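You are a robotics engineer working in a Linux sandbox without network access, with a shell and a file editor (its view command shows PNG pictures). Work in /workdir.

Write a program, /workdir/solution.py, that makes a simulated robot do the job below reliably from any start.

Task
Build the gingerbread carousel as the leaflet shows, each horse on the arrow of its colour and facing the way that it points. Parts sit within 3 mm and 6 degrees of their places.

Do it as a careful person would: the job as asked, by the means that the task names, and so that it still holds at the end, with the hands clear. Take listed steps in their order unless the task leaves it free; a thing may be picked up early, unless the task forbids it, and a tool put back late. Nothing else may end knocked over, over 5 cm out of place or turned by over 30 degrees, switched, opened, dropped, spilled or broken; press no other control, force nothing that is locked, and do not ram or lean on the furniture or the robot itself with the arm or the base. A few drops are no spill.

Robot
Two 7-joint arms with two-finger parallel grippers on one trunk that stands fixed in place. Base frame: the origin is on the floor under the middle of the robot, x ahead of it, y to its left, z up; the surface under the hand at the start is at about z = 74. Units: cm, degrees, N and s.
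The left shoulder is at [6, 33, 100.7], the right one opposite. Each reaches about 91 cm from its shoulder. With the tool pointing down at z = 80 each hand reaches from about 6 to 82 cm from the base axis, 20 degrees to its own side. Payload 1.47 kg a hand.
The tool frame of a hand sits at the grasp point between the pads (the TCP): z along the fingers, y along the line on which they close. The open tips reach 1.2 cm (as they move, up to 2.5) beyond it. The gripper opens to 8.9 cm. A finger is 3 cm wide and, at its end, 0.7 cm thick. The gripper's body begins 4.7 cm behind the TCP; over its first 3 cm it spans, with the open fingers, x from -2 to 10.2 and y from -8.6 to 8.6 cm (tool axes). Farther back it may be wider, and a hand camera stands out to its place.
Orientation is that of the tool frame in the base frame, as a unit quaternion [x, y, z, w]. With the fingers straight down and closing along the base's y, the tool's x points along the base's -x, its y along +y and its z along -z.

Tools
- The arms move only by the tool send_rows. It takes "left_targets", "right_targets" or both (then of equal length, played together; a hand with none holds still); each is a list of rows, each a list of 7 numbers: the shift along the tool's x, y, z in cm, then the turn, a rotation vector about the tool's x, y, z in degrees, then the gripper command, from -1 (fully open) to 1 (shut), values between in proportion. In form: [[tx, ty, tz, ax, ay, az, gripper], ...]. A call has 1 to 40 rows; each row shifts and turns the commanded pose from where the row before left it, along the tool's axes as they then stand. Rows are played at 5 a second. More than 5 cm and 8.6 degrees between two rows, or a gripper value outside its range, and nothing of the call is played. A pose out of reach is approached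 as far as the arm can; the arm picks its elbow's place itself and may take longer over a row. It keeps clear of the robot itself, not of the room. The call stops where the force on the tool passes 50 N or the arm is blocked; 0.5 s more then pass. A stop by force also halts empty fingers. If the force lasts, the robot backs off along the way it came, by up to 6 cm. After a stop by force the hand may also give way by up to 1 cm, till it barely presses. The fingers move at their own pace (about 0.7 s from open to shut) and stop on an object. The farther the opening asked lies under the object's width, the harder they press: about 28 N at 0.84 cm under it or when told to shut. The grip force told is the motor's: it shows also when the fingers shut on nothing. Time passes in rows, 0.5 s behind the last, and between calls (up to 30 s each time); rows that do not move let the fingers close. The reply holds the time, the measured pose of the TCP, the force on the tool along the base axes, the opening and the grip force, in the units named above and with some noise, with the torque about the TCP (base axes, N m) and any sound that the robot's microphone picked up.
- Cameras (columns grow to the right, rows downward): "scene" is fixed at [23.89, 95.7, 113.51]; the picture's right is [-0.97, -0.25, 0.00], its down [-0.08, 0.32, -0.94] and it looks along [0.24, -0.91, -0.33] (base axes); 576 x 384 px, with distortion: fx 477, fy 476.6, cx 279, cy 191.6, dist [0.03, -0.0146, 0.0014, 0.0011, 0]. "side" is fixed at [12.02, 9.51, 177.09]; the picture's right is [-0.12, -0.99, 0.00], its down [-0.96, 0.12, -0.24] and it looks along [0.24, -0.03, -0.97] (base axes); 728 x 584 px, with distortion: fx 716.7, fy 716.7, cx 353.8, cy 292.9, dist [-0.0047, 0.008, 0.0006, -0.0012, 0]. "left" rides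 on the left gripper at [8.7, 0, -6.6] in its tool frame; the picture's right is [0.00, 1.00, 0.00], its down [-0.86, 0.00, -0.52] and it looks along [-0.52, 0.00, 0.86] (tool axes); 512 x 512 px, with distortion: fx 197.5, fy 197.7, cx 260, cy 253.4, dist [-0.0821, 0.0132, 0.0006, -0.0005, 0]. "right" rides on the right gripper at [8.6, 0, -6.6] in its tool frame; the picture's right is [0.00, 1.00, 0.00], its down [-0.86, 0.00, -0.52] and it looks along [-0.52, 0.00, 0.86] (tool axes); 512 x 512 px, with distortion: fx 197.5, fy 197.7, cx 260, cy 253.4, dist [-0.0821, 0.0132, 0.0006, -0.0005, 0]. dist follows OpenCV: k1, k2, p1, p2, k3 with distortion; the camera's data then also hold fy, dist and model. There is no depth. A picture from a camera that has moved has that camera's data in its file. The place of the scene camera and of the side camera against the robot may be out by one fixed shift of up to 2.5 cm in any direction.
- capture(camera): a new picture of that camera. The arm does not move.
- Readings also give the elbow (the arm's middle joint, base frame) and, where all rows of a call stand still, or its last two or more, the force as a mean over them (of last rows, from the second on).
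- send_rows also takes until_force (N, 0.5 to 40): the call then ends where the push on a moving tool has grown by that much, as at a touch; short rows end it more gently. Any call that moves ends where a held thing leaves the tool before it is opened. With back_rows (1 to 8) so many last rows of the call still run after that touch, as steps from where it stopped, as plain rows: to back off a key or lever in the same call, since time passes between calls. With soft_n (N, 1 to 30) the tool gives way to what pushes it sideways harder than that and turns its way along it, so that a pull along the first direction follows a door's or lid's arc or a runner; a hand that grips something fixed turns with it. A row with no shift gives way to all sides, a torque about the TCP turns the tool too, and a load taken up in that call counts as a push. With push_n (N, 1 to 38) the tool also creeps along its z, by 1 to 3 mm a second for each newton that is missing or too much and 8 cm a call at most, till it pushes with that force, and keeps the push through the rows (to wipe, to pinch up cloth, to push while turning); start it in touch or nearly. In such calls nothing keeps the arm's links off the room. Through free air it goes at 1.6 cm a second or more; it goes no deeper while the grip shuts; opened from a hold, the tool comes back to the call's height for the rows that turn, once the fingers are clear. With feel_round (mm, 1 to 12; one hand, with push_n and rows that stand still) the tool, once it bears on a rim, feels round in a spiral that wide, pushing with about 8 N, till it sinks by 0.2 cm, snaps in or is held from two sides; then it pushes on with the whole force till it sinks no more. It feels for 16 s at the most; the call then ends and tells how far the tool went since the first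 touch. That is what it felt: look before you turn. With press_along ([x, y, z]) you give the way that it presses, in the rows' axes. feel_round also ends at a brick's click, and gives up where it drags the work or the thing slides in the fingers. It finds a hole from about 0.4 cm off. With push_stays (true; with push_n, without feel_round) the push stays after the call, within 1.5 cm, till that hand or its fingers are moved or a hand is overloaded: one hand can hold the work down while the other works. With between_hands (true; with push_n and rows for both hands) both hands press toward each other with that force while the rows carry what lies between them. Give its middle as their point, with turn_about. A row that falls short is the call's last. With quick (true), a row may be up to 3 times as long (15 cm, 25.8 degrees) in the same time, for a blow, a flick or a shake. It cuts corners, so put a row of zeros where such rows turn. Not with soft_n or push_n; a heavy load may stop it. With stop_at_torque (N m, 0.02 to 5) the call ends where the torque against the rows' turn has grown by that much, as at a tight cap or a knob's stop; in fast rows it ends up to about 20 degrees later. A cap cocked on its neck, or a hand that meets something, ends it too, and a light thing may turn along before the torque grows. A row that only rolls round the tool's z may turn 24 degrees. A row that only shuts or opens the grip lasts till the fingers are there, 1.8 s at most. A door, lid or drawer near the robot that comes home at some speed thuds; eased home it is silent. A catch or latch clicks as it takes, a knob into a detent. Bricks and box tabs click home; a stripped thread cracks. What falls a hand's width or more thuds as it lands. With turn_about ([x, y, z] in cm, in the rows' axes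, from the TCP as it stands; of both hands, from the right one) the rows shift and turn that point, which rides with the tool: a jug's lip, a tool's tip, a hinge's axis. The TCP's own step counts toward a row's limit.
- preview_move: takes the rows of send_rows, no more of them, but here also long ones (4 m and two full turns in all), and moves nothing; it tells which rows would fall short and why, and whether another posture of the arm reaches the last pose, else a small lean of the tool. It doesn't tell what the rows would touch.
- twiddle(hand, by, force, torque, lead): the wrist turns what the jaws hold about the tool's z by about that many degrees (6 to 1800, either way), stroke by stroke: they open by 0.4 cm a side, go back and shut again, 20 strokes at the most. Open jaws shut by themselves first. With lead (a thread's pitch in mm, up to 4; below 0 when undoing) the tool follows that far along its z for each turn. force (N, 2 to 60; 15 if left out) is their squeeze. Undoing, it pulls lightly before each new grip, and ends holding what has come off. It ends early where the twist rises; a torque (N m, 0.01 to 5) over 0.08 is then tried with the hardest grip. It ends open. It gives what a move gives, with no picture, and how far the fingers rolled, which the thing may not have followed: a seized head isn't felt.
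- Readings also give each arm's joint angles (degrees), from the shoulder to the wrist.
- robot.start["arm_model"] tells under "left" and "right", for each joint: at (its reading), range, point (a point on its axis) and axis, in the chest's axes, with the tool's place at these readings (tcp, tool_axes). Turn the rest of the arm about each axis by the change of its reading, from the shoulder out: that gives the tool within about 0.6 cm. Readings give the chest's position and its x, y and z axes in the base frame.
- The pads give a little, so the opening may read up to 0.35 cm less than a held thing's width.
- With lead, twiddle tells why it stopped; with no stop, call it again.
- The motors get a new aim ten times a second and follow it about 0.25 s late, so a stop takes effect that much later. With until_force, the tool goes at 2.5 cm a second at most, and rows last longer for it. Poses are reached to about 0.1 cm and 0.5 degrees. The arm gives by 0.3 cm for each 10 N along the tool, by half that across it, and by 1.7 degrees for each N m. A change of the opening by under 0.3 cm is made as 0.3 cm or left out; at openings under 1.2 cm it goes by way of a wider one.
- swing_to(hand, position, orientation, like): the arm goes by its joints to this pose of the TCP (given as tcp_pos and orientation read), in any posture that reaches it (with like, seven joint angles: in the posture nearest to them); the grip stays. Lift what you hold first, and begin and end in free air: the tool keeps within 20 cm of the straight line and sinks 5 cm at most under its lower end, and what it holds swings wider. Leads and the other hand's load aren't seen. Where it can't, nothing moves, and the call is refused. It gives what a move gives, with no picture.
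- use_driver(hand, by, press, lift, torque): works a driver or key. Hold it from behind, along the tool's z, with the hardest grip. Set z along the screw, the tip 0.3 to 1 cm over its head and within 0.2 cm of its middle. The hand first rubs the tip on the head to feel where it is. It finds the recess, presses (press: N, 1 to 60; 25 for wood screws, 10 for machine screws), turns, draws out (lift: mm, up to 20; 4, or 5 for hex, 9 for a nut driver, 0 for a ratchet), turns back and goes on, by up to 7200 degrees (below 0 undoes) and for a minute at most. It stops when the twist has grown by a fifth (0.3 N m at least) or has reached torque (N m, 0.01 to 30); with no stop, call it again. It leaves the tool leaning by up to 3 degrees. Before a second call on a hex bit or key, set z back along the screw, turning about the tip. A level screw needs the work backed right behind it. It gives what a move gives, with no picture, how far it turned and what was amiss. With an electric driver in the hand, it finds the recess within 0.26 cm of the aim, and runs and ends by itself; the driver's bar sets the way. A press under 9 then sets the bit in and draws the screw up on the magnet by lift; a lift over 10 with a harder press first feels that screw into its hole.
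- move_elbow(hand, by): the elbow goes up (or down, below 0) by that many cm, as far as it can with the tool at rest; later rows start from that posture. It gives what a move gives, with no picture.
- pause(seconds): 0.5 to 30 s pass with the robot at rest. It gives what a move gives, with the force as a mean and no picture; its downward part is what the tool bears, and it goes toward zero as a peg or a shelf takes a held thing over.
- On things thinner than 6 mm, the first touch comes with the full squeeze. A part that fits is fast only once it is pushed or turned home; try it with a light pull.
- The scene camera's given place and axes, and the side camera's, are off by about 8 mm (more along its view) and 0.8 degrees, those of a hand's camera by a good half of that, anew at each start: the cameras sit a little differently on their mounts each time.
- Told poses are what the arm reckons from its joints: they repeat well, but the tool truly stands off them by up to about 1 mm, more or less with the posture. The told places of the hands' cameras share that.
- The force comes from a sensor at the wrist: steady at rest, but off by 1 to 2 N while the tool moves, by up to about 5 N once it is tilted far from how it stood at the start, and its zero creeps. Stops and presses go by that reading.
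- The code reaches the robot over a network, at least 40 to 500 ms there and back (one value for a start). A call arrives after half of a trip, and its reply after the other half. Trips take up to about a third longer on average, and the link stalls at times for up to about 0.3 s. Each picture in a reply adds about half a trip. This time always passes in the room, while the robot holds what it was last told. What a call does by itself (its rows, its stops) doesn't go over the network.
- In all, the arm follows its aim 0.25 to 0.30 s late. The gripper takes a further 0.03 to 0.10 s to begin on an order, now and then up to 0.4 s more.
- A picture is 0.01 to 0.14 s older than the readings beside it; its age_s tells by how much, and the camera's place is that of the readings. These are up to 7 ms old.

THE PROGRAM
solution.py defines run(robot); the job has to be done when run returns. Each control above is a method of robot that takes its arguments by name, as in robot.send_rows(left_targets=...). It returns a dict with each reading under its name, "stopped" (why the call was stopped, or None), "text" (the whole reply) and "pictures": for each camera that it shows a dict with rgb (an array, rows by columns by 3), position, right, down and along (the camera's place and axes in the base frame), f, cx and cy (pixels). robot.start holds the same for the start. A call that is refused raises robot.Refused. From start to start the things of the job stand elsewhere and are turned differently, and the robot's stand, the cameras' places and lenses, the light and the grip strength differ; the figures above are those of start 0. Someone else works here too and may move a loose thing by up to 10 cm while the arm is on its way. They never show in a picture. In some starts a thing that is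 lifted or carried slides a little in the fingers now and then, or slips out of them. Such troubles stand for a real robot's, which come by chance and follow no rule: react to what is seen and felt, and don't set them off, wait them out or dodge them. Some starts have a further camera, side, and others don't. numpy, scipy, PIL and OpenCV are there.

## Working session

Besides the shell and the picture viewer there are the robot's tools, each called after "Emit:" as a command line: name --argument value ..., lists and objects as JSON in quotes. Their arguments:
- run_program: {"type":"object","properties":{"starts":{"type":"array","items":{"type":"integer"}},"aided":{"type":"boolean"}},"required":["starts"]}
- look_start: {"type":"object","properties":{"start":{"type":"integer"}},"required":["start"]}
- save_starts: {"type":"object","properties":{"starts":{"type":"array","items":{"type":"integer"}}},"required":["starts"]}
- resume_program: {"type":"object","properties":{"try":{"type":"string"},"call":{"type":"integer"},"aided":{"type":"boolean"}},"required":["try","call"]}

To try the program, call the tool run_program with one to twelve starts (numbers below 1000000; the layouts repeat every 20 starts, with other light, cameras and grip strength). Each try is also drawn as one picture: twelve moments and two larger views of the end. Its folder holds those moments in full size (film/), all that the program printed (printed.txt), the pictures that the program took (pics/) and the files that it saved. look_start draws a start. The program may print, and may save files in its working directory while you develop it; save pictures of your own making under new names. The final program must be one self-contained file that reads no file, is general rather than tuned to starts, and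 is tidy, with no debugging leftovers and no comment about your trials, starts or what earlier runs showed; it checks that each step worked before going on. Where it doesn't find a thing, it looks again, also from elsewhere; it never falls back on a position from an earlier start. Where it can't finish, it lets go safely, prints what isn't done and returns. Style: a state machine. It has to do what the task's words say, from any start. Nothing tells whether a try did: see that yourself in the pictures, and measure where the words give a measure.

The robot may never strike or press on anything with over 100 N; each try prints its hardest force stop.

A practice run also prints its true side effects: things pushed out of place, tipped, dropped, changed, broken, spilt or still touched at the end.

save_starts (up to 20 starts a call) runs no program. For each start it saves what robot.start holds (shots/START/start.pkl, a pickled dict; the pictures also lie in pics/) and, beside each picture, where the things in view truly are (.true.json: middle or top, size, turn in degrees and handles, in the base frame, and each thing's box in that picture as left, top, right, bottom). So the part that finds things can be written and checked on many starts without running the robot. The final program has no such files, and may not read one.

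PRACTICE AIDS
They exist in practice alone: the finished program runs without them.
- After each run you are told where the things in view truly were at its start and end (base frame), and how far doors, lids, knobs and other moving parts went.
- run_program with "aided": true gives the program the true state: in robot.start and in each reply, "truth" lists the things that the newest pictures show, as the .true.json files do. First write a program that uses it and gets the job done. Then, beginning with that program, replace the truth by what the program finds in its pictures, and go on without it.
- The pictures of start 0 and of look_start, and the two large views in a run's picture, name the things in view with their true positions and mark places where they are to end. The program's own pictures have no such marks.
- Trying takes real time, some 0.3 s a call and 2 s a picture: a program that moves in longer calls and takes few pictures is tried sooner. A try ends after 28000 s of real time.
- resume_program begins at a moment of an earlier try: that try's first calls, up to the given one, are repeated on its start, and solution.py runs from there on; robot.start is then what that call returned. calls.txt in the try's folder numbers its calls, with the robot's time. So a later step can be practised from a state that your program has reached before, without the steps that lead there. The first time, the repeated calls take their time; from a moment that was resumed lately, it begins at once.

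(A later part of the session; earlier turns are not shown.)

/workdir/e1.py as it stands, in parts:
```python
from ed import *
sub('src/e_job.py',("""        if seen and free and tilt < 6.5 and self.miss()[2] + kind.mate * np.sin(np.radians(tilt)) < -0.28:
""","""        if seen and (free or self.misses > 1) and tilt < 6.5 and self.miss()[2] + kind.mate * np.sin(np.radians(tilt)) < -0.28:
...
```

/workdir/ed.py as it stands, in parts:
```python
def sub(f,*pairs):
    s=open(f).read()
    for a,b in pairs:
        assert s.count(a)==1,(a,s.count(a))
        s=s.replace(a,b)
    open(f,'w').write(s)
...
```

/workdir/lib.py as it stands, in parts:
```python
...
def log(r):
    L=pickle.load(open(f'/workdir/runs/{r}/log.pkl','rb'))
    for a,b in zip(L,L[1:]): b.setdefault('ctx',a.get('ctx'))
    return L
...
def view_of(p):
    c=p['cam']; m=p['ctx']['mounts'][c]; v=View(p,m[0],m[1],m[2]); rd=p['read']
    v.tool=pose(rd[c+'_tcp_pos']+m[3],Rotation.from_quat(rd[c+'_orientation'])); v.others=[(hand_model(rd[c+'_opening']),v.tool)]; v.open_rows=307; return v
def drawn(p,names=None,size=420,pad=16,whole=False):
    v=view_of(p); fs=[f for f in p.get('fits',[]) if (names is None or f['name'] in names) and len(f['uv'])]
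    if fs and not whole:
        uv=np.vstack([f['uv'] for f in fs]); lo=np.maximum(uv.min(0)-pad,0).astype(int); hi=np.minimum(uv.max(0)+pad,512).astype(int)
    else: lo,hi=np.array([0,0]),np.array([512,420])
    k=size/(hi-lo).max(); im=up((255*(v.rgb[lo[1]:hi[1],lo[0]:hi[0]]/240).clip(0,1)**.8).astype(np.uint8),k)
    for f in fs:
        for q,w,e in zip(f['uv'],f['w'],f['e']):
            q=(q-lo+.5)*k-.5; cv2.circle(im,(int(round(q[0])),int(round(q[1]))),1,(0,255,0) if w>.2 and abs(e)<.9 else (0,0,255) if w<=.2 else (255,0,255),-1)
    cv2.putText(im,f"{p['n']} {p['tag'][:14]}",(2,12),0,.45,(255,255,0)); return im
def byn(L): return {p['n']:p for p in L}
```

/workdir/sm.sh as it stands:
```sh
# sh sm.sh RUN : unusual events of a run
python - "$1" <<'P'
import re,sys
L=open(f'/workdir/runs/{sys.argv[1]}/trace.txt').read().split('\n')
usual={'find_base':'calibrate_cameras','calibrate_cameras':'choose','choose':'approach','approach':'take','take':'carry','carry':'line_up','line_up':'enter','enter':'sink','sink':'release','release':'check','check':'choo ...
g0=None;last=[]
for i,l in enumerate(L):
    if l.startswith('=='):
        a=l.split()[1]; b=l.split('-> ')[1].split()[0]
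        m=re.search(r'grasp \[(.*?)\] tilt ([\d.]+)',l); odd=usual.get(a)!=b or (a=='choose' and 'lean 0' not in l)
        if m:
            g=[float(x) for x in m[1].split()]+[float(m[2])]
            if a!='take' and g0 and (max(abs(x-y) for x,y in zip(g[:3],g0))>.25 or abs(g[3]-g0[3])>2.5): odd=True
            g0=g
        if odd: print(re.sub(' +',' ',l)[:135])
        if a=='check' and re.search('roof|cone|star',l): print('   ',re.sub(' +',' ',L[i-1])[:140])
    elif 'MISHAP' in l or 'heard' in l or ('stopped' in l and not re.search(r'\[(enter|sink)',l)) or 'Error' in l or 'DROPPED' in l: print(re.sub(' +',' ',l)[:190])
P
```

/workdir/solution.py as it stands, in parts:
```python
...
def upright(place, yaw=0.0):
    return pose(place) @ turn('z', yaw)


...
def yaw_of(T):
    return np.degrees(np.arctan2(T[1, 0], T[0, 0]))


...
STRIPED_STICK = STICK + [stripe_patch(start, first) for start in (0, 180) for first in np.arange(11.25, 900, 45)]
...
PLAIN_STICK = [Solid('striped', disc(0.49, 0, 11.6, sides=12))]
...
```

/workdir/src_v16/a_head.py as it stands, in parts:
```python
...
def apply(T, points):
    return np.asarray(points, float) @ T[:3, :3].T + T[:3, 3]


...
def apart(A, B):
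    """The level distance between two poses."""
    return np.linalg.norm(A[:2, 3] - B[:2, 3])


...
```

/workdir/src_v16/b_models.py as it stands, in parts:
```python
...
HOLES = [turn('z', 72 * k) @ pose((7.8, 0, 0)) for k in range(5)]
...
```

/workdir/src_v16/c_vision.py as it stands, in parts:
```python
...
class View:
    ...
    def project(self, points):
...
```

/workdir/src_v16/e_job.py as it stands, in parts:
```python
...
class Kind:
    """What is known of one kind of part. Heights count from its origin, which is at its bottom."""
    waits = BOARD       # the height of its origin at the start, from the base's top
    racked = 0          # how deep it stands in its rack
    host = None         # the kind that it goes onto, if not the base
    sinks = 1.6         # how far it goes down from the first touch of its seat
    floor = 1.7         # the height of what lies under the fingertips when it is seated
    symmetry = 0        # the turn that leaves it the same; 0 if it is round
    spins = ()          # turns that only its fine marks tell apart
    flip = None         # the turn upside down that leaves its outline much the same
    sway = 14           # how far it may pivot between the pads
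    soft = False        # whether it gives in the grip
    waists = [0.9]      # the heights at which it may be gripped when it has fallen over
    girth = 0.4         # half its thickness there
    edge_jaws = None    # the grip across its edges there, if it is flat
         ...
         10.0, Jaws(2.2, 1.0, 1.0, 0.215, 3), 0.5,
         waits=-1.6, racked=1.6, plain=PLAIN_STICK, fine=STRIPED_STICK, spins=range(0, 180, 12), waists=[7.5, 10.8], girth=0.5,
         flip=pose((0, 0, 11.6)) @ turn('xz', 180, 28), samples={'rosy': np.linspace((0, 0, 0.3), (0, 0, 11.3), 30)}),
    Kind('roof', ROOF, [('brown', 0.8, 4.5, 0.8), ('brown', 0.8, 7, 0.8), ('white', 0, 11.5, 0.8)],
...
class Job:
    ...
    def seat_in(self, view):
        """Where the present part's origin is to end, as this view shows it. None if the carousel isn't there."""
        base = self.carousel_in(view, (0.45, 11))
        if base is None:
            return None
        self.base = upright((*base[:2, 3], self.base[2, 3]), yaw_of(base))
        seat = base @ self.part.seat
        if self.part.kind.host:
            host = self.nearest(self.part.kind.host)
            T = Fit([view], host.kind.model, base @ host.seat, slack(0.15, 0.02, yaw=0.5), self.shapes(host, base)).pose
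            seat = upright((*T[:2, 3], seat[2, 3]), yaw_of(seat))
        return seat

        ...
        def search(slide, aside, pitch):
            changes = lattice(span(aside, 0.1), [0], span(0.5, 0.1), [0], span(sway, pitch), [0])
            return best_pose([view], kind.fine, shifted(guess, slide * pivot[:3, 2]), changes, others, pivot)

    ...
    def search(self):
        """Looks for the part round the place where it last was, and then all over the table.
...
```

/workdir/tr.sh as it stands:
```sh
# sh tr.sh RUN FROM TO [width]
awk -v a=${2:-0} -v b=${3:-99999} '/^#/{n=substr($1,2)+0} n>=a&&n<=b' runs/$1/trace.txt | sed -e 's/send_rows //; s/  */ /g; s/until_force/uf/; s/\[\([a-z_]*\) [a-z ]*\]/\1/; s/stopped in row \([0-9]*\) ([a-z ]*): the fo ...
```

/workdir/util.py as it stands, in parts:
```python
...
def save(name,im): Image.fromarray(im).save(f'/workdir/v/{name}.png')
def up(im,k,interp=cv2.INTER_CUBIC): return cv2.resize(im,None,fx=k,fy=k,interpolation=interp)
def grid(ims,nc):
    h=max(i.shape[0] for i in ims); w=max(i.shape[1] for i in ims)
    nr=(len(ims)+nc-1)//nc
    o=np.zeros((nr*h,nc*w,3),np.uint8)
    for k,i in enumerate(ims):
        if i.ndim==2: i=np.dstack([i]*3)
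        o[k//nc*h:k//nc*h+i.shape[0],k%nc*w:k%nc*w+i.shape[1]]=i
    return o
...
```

```bash
cd /workdir; sh tr.sh 048_start102 355 373 170; echo; sh tr.sh 048_start102 46 56 170 | cut -c1-200; grep -c 'search gumdrop' runs/0[34]*/trace.txt | grep -v ':0'
```

```text
#356 t904.6 approach left 5 [31.9, 7.34, 92.89] e(-0.03 -0.07 -0.03) F[0.4, 0.3, -0.8] o3.43 g0.0 
#357 t910.6 approach left 25 {'uf': 6} [31.9, 7.43, 81.14] e(-0.03 0.02 -0.03) F[0.4, 0.2, -0.7] o3.43 g0.1 
 fit gumdrop sup 0.94 n 78 [-0.007 0.012 -0.001 0. 0. 0.668 -0.034] rel [-16.684 -5.174 -3.001] yaw 0.1 tilt 0.0
 fit gumdrop sup 0.97 n 115 [-0.004 0.004 0.009 0. 0. 2.628 -0.033] rel [-16.681 -5.183 -2.99 ] yaw 2.1 tilt 0.0
== approach gumdrop -> take n 358 cpu 1.2 
#359 t914.8 take left 8 {'uf': 4} [31.89, 7.43, 78.17] e(-0.04 0.02 0.03) F[0.1, 0.1, -0.4] o3.43 g0.0 
#360 t916.3 take left 1 [31.9, 7.42, 78.19] e(-0.03 0.01 0.05) F[0.1, -0.1, -0.4] o2.24 g0.0 
#361 t918.1 take left 2 [31.9, 7.42, 78.19] e(-0.03 0.01 0.05) F[0.3, -0.1, -0.4] o2.19 g0.6 
#362 t920.0 take left 2 [31.9, 7.42, 78.18] e(-0.03 0.01 0.04) F[0.0, 0.1, -0.6] o2.16 g2.1 
== take gumdrop -> carry n 362 cpu 0.0 grasp [ 0.013 -0.002 2.789] tilt 0.1
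#363 t925.0 carry left 20 [42.23, 17.29, 93.81] e(0.01 0.04 0.09) F[0.4, 0.0, -0.8] o2.16 g2.0 
#364 t926.5 carry left 2 {'uf': 3} [42.2, 17.27, 93.81] e(-0.02 0.02 0.09) F[0.4, -0.1, -0.8] o2.16 g2.2 
== carry gumdrop -> line_up n 364 cpu 0.0 
 fit gumdrop sup 0.77 n 59 [-0.016 0.004 -0.107 0.041 0.046 0.141 -0.02 ] rel [-6.355 4.603 12.647] yaw 47.0 tilt 0.1
 fit gumdrop sup 0.77 n 59 [-0.012 0.004 -0.01 0.048 0.049 0.134 -0.02 ] rel [-6.352 4.601 12.65 ] yaw 47.0 tilt 0.1
 fit gumdrop sup 0.77 n 59 [-0.016 0.004 -0.006 0.048 0.039 0.136 -0.02 ] rel [-6.356 4.603 12.646] yaw 47.0 tilt 0.1
 fit roof sup 0.91 n 1657 [-0.011 -0.008 -0.068 0.037 0.201 0.016 -0.013] rel [-0.006 -0.053 7.932] yaw -0.2 tilt 0.2
 fit stick sup 0.72 n 18 [ 0.214 -0.109 0.004 0. 0. -0.003 0.027] rel [-6.497 4.745 -1.639] yaw 165.8 tilt 0.2
== line_up gumdrop -> enter n 365 cpu 1.8 grasp [-0.002 0.001 2.783] tilt 0.1
#366 t931.5 enter left 7 {'uf': 2.5} [42.03, 17.37, 91.74] e(0.02 -0.03 0.07) m(0.01 -0.04 0.57) F[0.1, -0.1, -0.6] o2.16 g2.3 
#367 t933.3 enter left 4 {'uf': 2.5} [42.02, 17.5, 91.43] e(0.02 0.07 0.03) m(0.00 0.09 0.26) F[0.2, -0.1, -0.9] o2.16 g2.3 
#368 t934.8 enter left 2 {'uf': 2.5} [42.04, 17.38, 91.47] e(0.04 0.02 0.03) m(0.02 -0.03 0.30) F[0.3, 0.0, -1.0] o2.16 g1.7 
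#369 t938.6 enter left 14 {'uf': 2.5} [42.01, 17.37, 90.62] e(0.01 0.01 0.07) m(-0.01 -0.04 -0.55) F[0.0, 0.0, -0.8] o2.12 g0.8 
 fit gumdrop sup 0.33 n 59 [ 0.008 0.023 0.065 -0.033 0.044 0.054 0.02 ] rel [-6.508 4.685 9.791] yaw 47.0 tilt 0.2
 fit gumdrop sup 0.39 n 57 [ 0.011 0.01 -0.038 0.007 0.035 0.121 0.038] rel [-6.501 4.694 9.393] yaw 46.9 tilt 0.1
 fit gumdrop sup 0.60 n 56 [-0.106 0.043 -0.067 -0.016 -0.155 0.062 -0.04 ] rel [-6.621 4.728 9.523] yaw 46.9 tilt 0.3
== enter gumdrop -> sink n 370 cpu 1.1 miss [-0.124 -0.017 -0.484] grasp [-0.112 0.044 2.716] tilt 0.2
#371 t943.0 sink left 8 {'uf': 2.5} [42.02, 17.34, 89.93] e(0.02 -0.02 0.05) m(-0.11 -0.05 -1.17) F[0.3, -0.1, 0.1] o2.12 g0.6 
== sink gumdrop -> release n 371 cpu 0.0 miss [-0.114 -0.047 -1.174]
#372 t944.5 release left 1 [42.01, 17.34, 89.82] e(0.01 -0.02 -0.06) F[0.3, 0.1, -0.4] o3.52 g0.0 
#373 t946.4 release left 4 [41.98, 17.39, 93.47] e(-0.02 0.03 0.07) F[0.2, 0.3, -0.8] o3.52 g0.1 
== release gumdrop -> check n 373 cpu 0.0 
 fit roof sup 0.90 n 1579 [ 0.02 -0.01 -0.063 0.053 0.248 0.018 -0.014] rel [ 0.025 -0.054 7.937] yaw -0.2 tilt 0.3
 fit gumdrop sup 0.25 n 77 [ 0.024 0.056 0.063 -0.111 0.044 -0.003 -0.038] rel [-6.313 4.628 8.881] yaw 47.0 tilt 0.2
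== check gumdrop -> search n 374 cpu 1.4 

#47 t144.8 search swing_to left 0 [35.6, 30.63, 102.42] e(-12.00 -12.05 0.04) F[0.4, 0.1, 0.1] o8.87 g0.1 
#49 t147.5 search swing_to left 0 [47.58, 42.75, 102.36] e(11.98 12.07 -0.02) F[0.5, 0.6, 0.2] o8.87 g0.0 
#51 t151.2 search swing_to left 0 [34.99, 58.69, 108.39] e(-12.61 16.01 6.01) F[0.4, 0.2, -0.2] o8.87 g0.1 
#52 t154.1 search swing_to right 0 [35.65, -5.36, 102.38] e(0.60 27.96 -6.02) F[0.2, 0.0, 0.7] o8.87 g0.2 
#54 t157.2 search swing_to right 0 [47.56, -17.2, 102.39] e(11.92 -11.88 -0.01) F[-0.2, -0.1, 0.4] o8.87 g0.1 
 fit horse sup 0.75 n 113 [ 0.134 0.112 -0.006 0. 0. 0.464 -0.008] rel [ 2.916 -17.617 -2.406] yaw 0.1 tilt 0.0
== search blue horse -> choose n 55 cpu 2.4 [('yellow horse', ([2.9, -22.8], -179)), ('purple horse', ([2.9, -28.0], 0)), ('pink horse', ([2.9, -33.2], -180)), ('blue hor
#56 t161.7 choose swing_to right 0 [35.07, -33.32, 108.34] e(-12.57 -16.00 5.94) F[-0.4, -0.2, 0.3] o8.87 g0.0 
== choose blue horse -> approach n 56 cpu 0.1 yellow horse left 1 306 lean 0
runs/033_start45/trace.txt:6
runs/034_start54/trace.txt:5
runs/034_start55/trace.txt:15
runs/034_start61/trace.txt:4
runs/034_start62/trace.txt:4
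runs/034_start64/trace.txt:4
runs/037_start80/trace.txt:4
runs/037_start82/trace.txt:5
runs/037_start83/trace.txt:10
runs/037_start85/trace.txt:14
runs/037_start86/trace.txt:5
runs/044_start101/trace.txt:4
runs/044_start104/trace.txt:5
runs/044_start107/trace.txt:6
runs/048_start102/trace.txt:5
runs/048_start121/trace.txt:5
runs/048_start122/trace.txt:5
```

```bash
cd /workdir; cat > x5.py <<'E'
import glob,re,numpy as np
np.set_printoptions(precision=2,suppress=True)
H=np.array([[7.8*np.cos(a),7.8*np.sin(a)] for a in np.radians(np.arange(0,360,72))])
def rel(l): return np.array([float(x) for x in re.search(r'rel \[(.*?)\]',l).group(1).split()])
rows=[]
for f in sorted(glob.glob('runs/0[34]*_start*/trace.txt')):
    t=open(f).read().split('\n'); cur=None
    for i,l in enumerate(t):
        if l.startswith('== line_up gumdrop -> enter') and 'fit stick' in t[i-1] and 'fit roof' in t[i-2]:
            s=rel(t[i-1])[:2]; k=np.argmin(np.linalg.norm(H-s,axis=1)); ro=rel(t[i-2])[:2]
            cur=[f.split('/')[1],k,s-H[k],float(re.search(r'sup ([\d.]+)',t[i-1]).group(1)),int(re.search(r' n (\d+)',t[i-1]).group(1))]
        if l.startswith('== back_out gumdrop') and cur: rows.append(cur+['back',None]); cur=None
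        if l.startswith('== check gumdrop') and cur:
            g=rel(t[i-1])[:2]-H[cur[1]]
            rows.append(cur+['ok' if 'choose' in l else 'BAD',g]); cur=None
print(len(rows))
d=np.array([np.linalg.norm(r[2]) for r in rows]); print('stick off pct',np.percentile(d,[10,50,75,90,95,99]))
for r in sorted(rows,key=lambda r:-np.linalg.norm(r[2]))[:45]: print(r[0],r[1],r[2],round(np.linalg.norm(r[2]),2),r[3],r[4],r[5],r[6])
print([ (r[0],r[1],r[2],r[5]) for r in rows if r[5]!='ok' and np.linalg.norm(r[2])<.18])
ok=[r for r in rows if r[5]=='ok']; g=np.array([np.linalg.norm(r[6]) for r in ok]); print('gum off',np.percentile(g,[10,50,75,90,95,99,100]))
S=np.array([r[2] for r in ok]); G=np.array([r[6] for r in ok]); print('slope',np.sum(S*G)/np.sum(S*S),'resid',np.std(G-S,0))
E
python x5.py; sed -n '/^ROOF\|^GUMDROP\|^HOLES\|^PLAIN_ROOF/,+3p' src/b_models.py | head -40
```

```text
355
stick off pct [0.02 0.05 0.07 0.09 0.12 0.26]
048_start122 2 [-0.27  0.17] 0.32 0.79 19 BAD [0.01 0.08]
044_start104 2 [-0.21  0.18] 0.28 0.72 18 ok [-0.04  0.1 ]
044_start104 2 [-0.21  0.18] 0.28 0.69 18 BAD [0.02 0.11]
048_start121 2 [-0.24  0.1 ] 0.26 0.67 18 BAD [ 0.   -0.01]
034_start55 0 [-0.02 -0.25] 0.25 0.58 59 back None
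048_start119 3 [-0.22 -0.12] 0.25 0.69 16 ok [-0.07 -0.02]
048_start102 2 [-0.19  0.16] 0.25 0.72 18 BAD [-0.    0.04]
034_start58 2 [-0.16  0.18] 0.24 0.73 15 ok [0.07 0.04]
037_start82 2 [-0.13  0.13] 0.19 0.75 17 ok [-0.01  0.06]
048_start102 2 [-0.16  0.1 ] 0.19 0.63 19 ok [-0.05  0.03]
034_start61 4 [-0.12 -0.06] 0.14 0.84 19 ok [-0.03 -0.04]
034_start61 3 [-0.13  0.03] 0.13 0.72 18 ok [-0.03  0.04]
034_start61 1 [-0.12 -0.05] 0.13 0.83 18 ok [-0.09 -0.05]
047_start112 0 [-0.02  0.12] 0.12 0.69 62 ok [0.08 0.11]
047_start112 4 [-0.    0.12] 0.12 0.67 62 ok [0.   0.08]
034_start63 0 [-0.06  0.11] 0.12 0.75 63 ok [0.05 0.09]
047_start111 2 [0.12 0.02] 0.12 1.0 17 ok [0.08 0.07]
048_start126 3 [-0.02  0.12] 0.12 1.0 18 ok [0.03 0.06]
037_start84 3 [0.04 0.11] 0.12 1.0 17 ok [0.04 0.04]
048_start126 2 [-0.06  0.09] 0.11 0.77 21 ok [-0.02  0.01]
034_start63 1 [-0.11  0.  ] 0.11 0.79 19 ok [-0.01  0.03]
032_start33 3 [0.05 0.1 ] 0.11 1.0 18 ok [0.09 0.1 ]
032_start35 4 [-0.1   0.05] 0.11 0.58 55 ok [-0.14  0.08]
048_start125 4 [-0.05  0.1 ] 0.11 0.76 50 ok [-0.06  0.02]
048_start126 4 [-0.04  0.1 ] 0.11 0.72 58 ok [-0.06  0.03]
036_start70 3 [0.   0.11] 0.11 0.88 17 ok [0.03 0.05]
034_start54 0 [-0.05 -0.1 ] 0.11 0.65 53 ok [ 0.02 -0.13]
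048_start126 0 [-0.07  0.08] 0.11 0.72 62 ok [0.07 0.09]
036_start77 1 [-0.01 -0.1 ] 0.1 0.88 17 ok [ 0.03 -0.09]
036_start73 0 [ 0.09 -0.05] 0.1 0.64 22 ok [ 0.04 -0.  ]
032_start30 3 [0.08 0.06] 0.1 1.0 17 ok [0.06 0.03]
032_start40 3 [0.09 0.05] 0.1 0.88 17 ok [0.08 0.09]
037_start83 0 [-0.08  0.06] 0.1 0.76 61 ok [0.05 0.09]
047_start118 3 [0.04 0.09] 0.1 0.94 18 ok [0.1  0.06]
036_start70 2 [0.08 0.05] 0.1 0.82 18 ok [0.06 0.05]
032_start30 4 [0.06 0.07] 0.09 0.76 64 ok [0.01 0.02]
034_start64 0 [-0.02 -0.09] 0.09 0.81 21 ok [-0.06 -0.03]
034_start59 1 [-0.03 -0.09] 0.09 0.6 58 ok [ 0.07 -0.08]
031_start29 2 [ 0.08 -0.04] 0.09 0.94 17 ok [0.11 0.08]
037_start85 4 [-0.02  0.09] 0.09 0.69 56 ok [0.04 0.04]
034_start61 0 [-0.09 -0.02] 0.09 0.74 58 ok [-0.06 -0.01]
032_start34 3 [0.06 0.07] 0.09 0.93 15 ok [0.1  0.08]
031_start28 2 [ 0.06 -0.07] 0.09 0.78 18 ok [ 0.04 -0.06]
032_start35 0 [-0.08  0.03] 0.09 0.68 60 ok [0.02 0.06]
048_start128 3 [0.05 0.07] 0.09 0.94 16 ok [0.06 0.08]
[]
gum off [0.02 0.06 0.08 0.11 0.13 0.15 0.21]
slope 0.5481227782907302 resid [0.05 0.05]
HOLES = [turn('z', 72 * k) @ pose((7.8, 0, 0)) for k in range(5)]
SLOTS = [turn('z', 72 * k + 36) @ upright((6.4, 0, 0), 90) for k in range(5)]


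GUMDROP = [Solid('green', lathe([(1.11, 0), (1.11, 1.2), (0.87, 1.85), (0.4, 2.14), (0.05, 2.19)]))]
CONE = [Solid('tan', lathe([(2.54, 0), (2.62, 0.1), (2.62, 1.45), (2.45, 2.18), (0.71, 5.62)])),
        Solid('dark', disc(0.28, 5.62, 5.622, sides=12))]
STAR, ROOF, COLUMN = star_model(), roof_model(), column_model()
PLAIN_ROOF = [Solid('brown', disc(8.9, 0.75, 0.85)), Solid('brown', disc(2.0, 0.85, 2.45))]
PLAIN_ROOF += [Solid('white', disc(0.65, 0.85, 0.852, hole[:2, 3], 12)) for hole in HOLES]
```

```bash
cd /workdir; cat > x6.py <<'E'
from lib import *
ims=[]
def crop(p,P,r=42,k=5,marks=()):
    v=view_of(p); c=v.project(P).round().astype(int); im=(255*(v.rgb/240).clip(0,1)**.8).astype(np.uint8)
    im=up(np.pad(im,((r,r),(r,r),(0,0)))[c[1]:c[1]+2*r,c[0]:c[0]+2*r],k)
    for f in p.get('fits',[]):
        if f['name'] in marks and f is [g for g in p['fits'] if g['name']==f['name']][-1]:
            for q,w,e in zip(f['uv'],f['w'],f['e']):
                q=(q-c+r+.5)*k-.5; cv2.circle(im,(int(round(q[0])),int(round(q[1]))),1,(0,255,0) if f['name']=='stick' else (0,0,255),-1)
    cv2.putText(im,f"{p['n']} {p['tag'][:14]}",(2,14),0,.5,(255,255,0)); return im
for run,k in (('048_start119',3),('048_start121',2),('048_start122',2)):
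    L=log(run); row=[]
    for p in L:
        if p['tag'] in('line_up gumdrop','enter gumdrop','check gumdrop'):
            S=p['ctx']['before']; seat=S['parts'][S['part']]['seat']
            if apart(seat,HOLES[k])<.5 and len(row)<3: row.append(crop(p,apply(p['ctx']['base']@HOLES[k],(0,0,10)),marks=('stick','gumdrop')))
    p=[p for p in L if p['tag']=='check roof'][0]; row.insert(0,crop(p,apply(p['ctx']['base']@HOLES[k],(0,0,10))))
    ims+=row
save('a',grid(ims,4))
E
python x6.py
```

```text
(no output)
```

View /workdir/v/a.png

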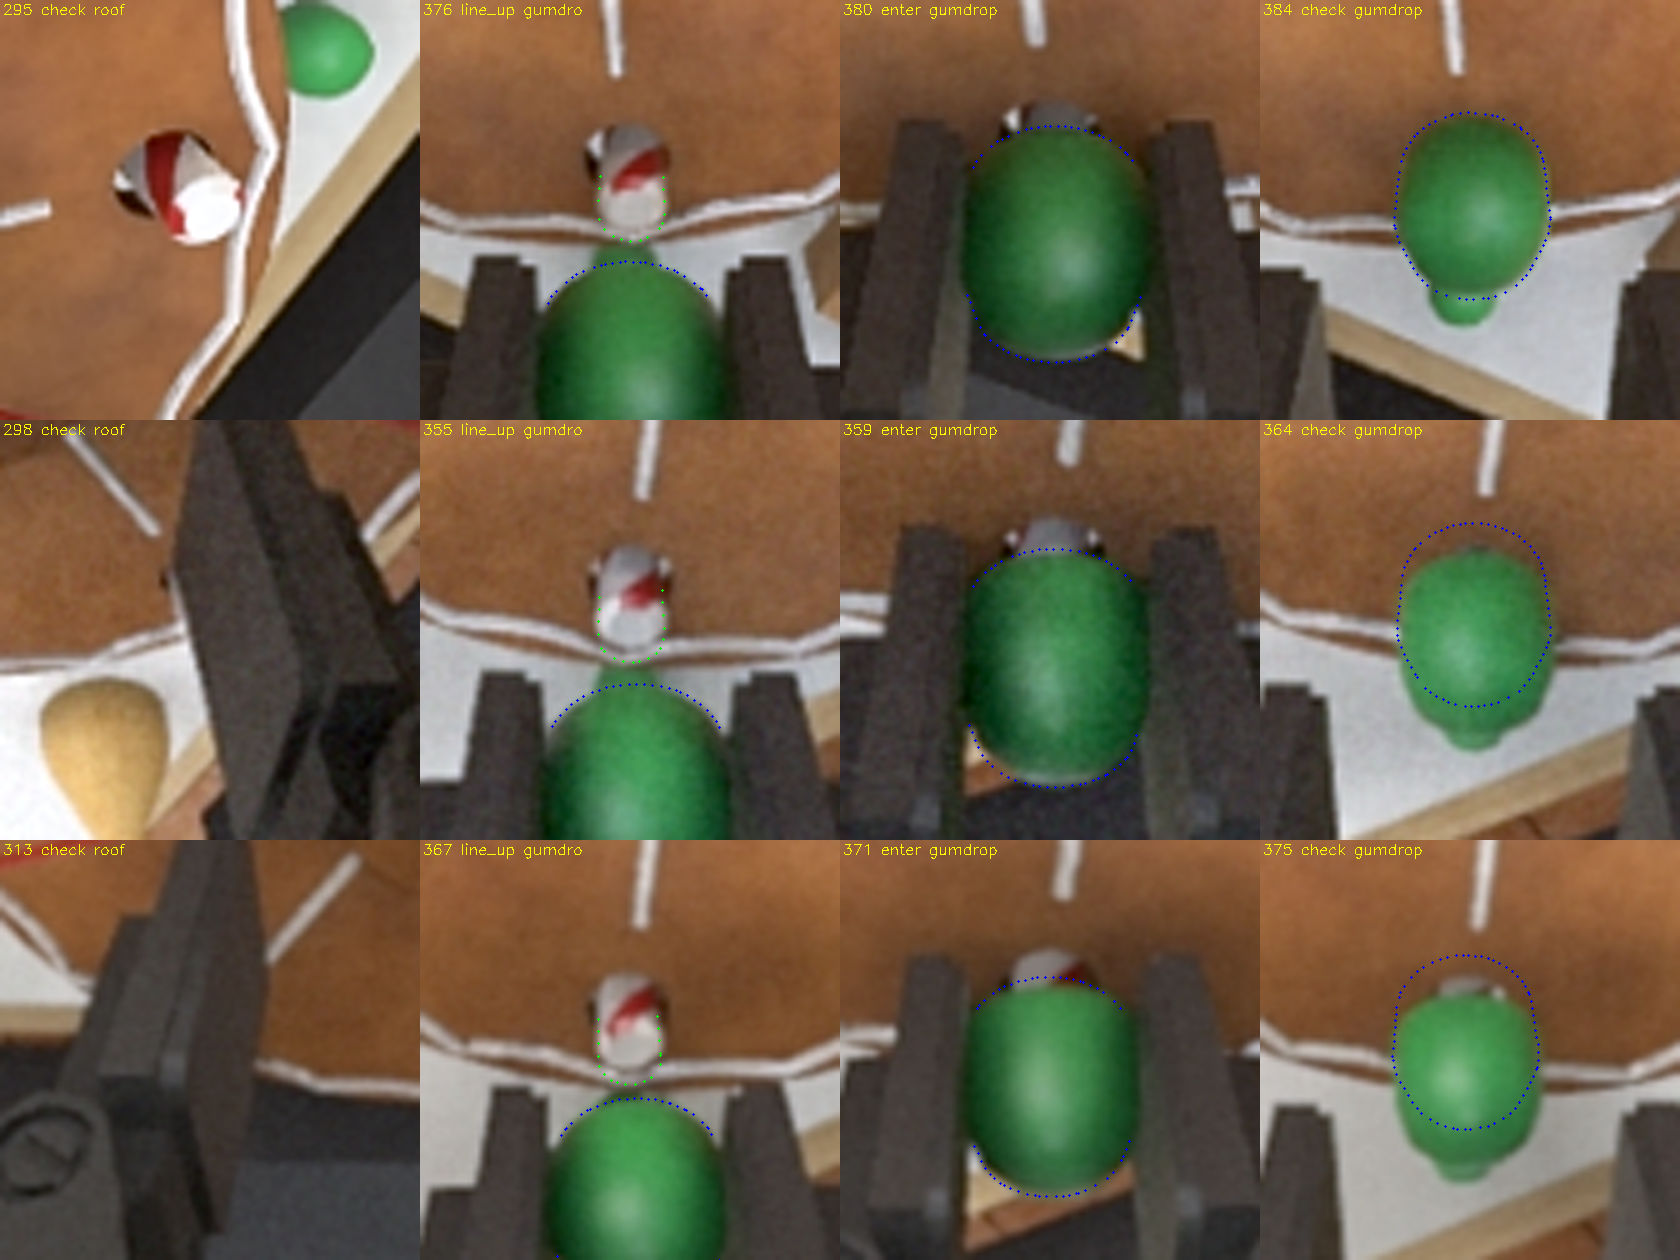

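```bash
cd /workdir; ls runs/048_start119; python - <<'E'
import glob,re,numpy as np
np.set_printoptions(precision=2,suppress=True)
for name,host in (('cone','roof'),('star','cone'),('gumdrop','stick')):
    D=[]
    for f in sorted(glob.glob('runs/0[34]*_start*/trace.txt')):
        t=open(f).read().split('\n')
        for i,l in enumerate(t):
            if l.startswith(f'== line_up {name} -> enter'):
                j=i-1
                while t[j].startswith('#'): j-=1
                if f'fit {host}' in t[j]:
                    c=[float(x) for x in re.search(r'\[(.*?)\]',t[j]).group(1).split()]; D.append((round(np.hypot(*c[:2]),2),f.split('/')[1]))
    print(name,len(D),np.percentile([d[0] for d in D],[50,90,95,99]),sorted(D)[-8:])
E
sed -n '/== line_up gumdrop/,/== check gumdrop/p' runs/048_start119/trace.txt | grep -B1 '== check' | grep fit | sed 's/  */ /g'; for r in 120 128; do sh sm.sh 048_start$r; done
```

```text
calls.txt
film
film.png
log.pkl
pics
printed.txt
solution.py
states.pkl
trace.txt
cone 75 [0. 0. 0. 0.] [(np.float64(0.0), '048_start122'), (np.float64(0.0), '048_start123'), (np.float64(0.0), '048_start124'), (np.float64(0.0), '048_start125'), (np.float64(0.0), '048_start126'), (np.float64(0.0), '048_start127'), (np.float64(0.0), '048_start128'), (np.float64(0.0), '048_start128')]
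star 63 [0.06 0.11 0.14 0.17] [(np.float64(0.1), '048_start119'), (np.float64(0.11), '044_start104'), (np.float64(0.14), '032_start36'), (np.float64(0.14), '036_start67'), (np.float64(0.14), '047_start110'), (np.float64(0.15), '036_start66'), (np.float64(0.16), '036_start71'), (np.float64(0.18), '047_start114')]
gumdrop 355 [0.05 0.1  0.12 0.25] [(np.float64(0.24), '034_start58'), (np.float64(0.24), '048_start102'), (np.float64(0.24), '048_start119'), (np.float64(0.25), '034_start55'), (np.float64(0.26), '048_start121'), (np.float64(0.27), '044_start104'), (np.float64(0.27), '044_start104'), (np.float64(0.32), '048_start122')]
 fit gumdrop sup 0.76 n 58 [-0.009 0.071 -0.115 0.784 -0.369 0.088 -0.011] rel [ 7.853 -0.042 8.726] yaw -149.4 tilt 1.0
 fit gumdrop sup 0.93 n 60 [-0.029 -0.002 -0.132 -0.469 0.587 0.002 -0.022] rel [2.373 7.432 8.731] yaw -46.0 tilt 0.7
 fit gumdrop sup 0.84 n 73 [-0.074 -0.015 -0.052 -0.402 -0.26 -0.067 -0.042] rel [-6.385 4.598 8.771] yaw -29.7 tilt 0.6
 fit gumdrop sup 0.91 n 75 [-0.065 -0.073 0.168 0.059 0.286 -0.104 -0.042] rel [-6.377 -4.609 8.978] yaw -27.1 tilt 0.3
 fit gumdrop sup 0.78 n 74 [ 0.017 -0.055 0.041 -0.296 -0.61 -0.123 -0.03 ] rel [ 2.374 -7.423 8.877] yaw -44.3 tilt 1.0
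     fit roof sup 0.88 n 1541 [-0.015 -0.033 -0.012 -0.049 0.035 -0.049 -0.005] rel [-0.015 -0.033 7.988] yaw -0.0 tilt 0.1
== enter cone -> back_out n 421 cpu 1.2 miss [ 0.02 -0.026 -0.693] grasp [-0.031 -0.01 2.58 ] tilt 8.6
== back_out cone -> carry n 421 cpu 0.0 
     fit cone sup 0.79 n 141 [-0.078 -0.048 0.065 -0.078 1.12 -0.255 -0.017] rel [-0.104 0.053 8.891] yaw -44.9 tilt 1.0
     fit star sup 0.85 n 71 [-0.015 -0.008 -0.011 -0.414 -0.128 -0.286 0.007] rel [ 0.064 0.038 12.837] yaw 89.7 tilt 0.3
== choose star -> finish n 455 cpu 0.0 
== finish star -> None n 457 cpu 0.1 
== enter pink horse -> back_out n 110 cpu 1.3 miss [ 0.013 -0.034 -0.388] grasp [-0.018 -0.039 5.623] tilt 0.4
== back_out pink horse -> carry n 110 cpu 0.0 
== enter pink horse -> back_out n 121 cpu 1.2 miss [-0.044 -0.127 -0.342] grasp [-0.365 -0. 5.569] tilt 3.6
== back_out pink horse -> carry n 121 cpu 0.0 
     fit roof sup 0.87 n 1438 [ 0.034 0.123 -0.035 -0.07 0.144 -0.222 0.003] rel [0.034 0.123 7.965] yaw -0.2 tilt 0.2
== enter cone -> back_out n 459 cpu 1.4 miss [-0.014 0.045 -0.604] grasp [-0.04 0.044 2.519] tilt 9.3
== back_out cone -> carry n 459 cpu 0.0 
     fit cone sup 0.82 n 135 [-0.095 0.131 0.128 0.299 0.983 -0.066 -0.018] rel [0.014 0.238 8.957] yaw -30.2 tilt 1.0
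     fit star sup 0.78 n 70 [ 0.018 -0.027 0.129 0.668 0.089 1.031 -0.004] rel [ 0.047 0.04 12.969] yaw 91.0 tilt 0.8
== choose star -> finish n 491 cpu 0.0 
== finish star -> None n 493 cpu 0.1 
```

```bash
cd /workdir; python - <<'E'
from ed import sub
sub('src/e_job.py',
("""    sinks = 1.6         # how far it goes down from the first touch of its seat
""","""    play = 0.5          # how far its top can stand off its seat; a fit beyond that has caught on other edges
    sinks = 1.6         # how far it goes down from the first touch of its seat
"""),
("""         waits=-1.6, racked=1.6, plain=PLAIN_STICK, fine=STRIPED_STICK, spins=range(0, 180, 12), waists=[7.5, 10.8], girth=0.5,
""","""         waits=-1.6, racked=1.6, play=0.15, plain=PLAIN_STICK, fine=STRIPED_STICK, spins=range(0, 180, 12), waists=[7.5, 10.8], girth=0.5,
"""),
("""            seat = upright((*T[:2, 3], seat[2, 3]), yaw_of(seat))
""","""            if apart(T, base @ host.seat) < host.kind.play:
                seat = upright((*T[:2, 3], seat[2, 3]), yaw_of(seat))
"""))
E
cat src/*.py > solution.py; awk 'length>140{print FILENAME": "FNR": "length}' solution.py; python - <<'E'
import ast,re,collections
s=open('solution.py').read(); t=ast.parse(s)
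names=collections.Counter(re.findall(r'[A-Za-z_]\w*',re.sub(r'#.*','',s)))
for n in ast.walk(t):
    if isinstance(n,(ast.FunctionDef,ast.ClassDef)) and names[n.name]<2: print('unused def',n.name)
    if isinstance(n,ast.Name) and isinstance(n.ctx,ast.Store) and names[n.id]<2 and n.id!='_': print('unused',n.id,n.lineno)
    if isinstance(n,ast.Attribute) and isinstance(n.ctx,ast.Store) and names[n.attr]<2: print('unused attr',n.attr,n.lineno)
    if isinstance(n,(ast.Import,ast.ImportFrom)):
        for a in n.names:
            if names[a.asname or a.name]<2: print('unused import',a.name)
    if isinstance(n,ast.FunctionDef):
        used=collections.Counter(x.id for x in ast.walk(n) if isinstance(x,ast.Name) and isinstance(x.ctx,ast.Load))
        for x in ast.walk(n):
            if isinstance(x,ast.Name) and isinstance(x.ctx,ast.Store) and not used[x.id] and x.id!='_': print('local unused',n.name,x.id)
        for a in n.args.args:
            if not used[a.arg] and a.arg!='self': print('arg unused',n.name,a.arg)
E
grep -n -i 'open(\|truth\|pickle\|debug\|trial\|earlier\|TODO' solution.py; sed -n 1,60p solution.py
```

```text
"""Builds the gingerbread carousel.

Each hand camera is first calibrated on the carousel's base. Every part is then found by its
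colours, measured by fitting a solid model to the edges in the pictures, gripped lightly, measured
again in the fingers and lowered into its seat under a force guard. Units: cm, degrees, N.
"""
from collections import namedtuple

import cv2
import numpy as np
from scipy.ndimage import gaussian_filter1d, map_coordinates
from scipy.optimize import least_squares
from scipy.spatial import ConvexHull
from scipy.spatial.transform import Rotation


# ---------------------------------------------------------------------------------- geometry

def pose(place=(0, 0, 0), rotation=None):
    """A 4 x 4 rigid transform."""
    T = np.eye(4)
    T[:3, 3] = place
    if rotation is not None:
        T[:3, :3] = rotation.as_matrix()
    return T


def turn(axes, *angles):
    return pose(rotation=Rotation.from_euler(axes, angles if len(angles) > 1 else angles[0], degrees=True))


def upright(place, yaw=0.0):
    return pose(place) @ turn('z', yaw)


def pointing_down(place, yaw, pitch=0.0, roll=0.0):
    """A tool pose with the fingers down and the camera's side toward yaw."""
    return upright(place, yaw) @ turn('XYX', 180, -pitch, roll)


def step(six):
    """The transform of a shift (cm) and a rotation vector (degrees)."""
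    return pose(six[:3], Rotation.from_rotvec(six[3:], degrees=True))


def unstep(T):
    return np.r_[T[:3, 3], Rotation.from_matrix(T[:3, :3]).as_rotvec(degrees=True)]


def inverse(T):
    return np.linalg.inv(T)


def apply(T, points):
    return np.asarray(points, float) @ T[:3, :3].T + T[:3, 3]


def shifted(T, by):
    return pose(by) @ T
```

```bash
cd /workdir; cp -r src src_v17; cp solution.py final_candidate_2.py; python -c "import solution"
```

```text
(no output)
```

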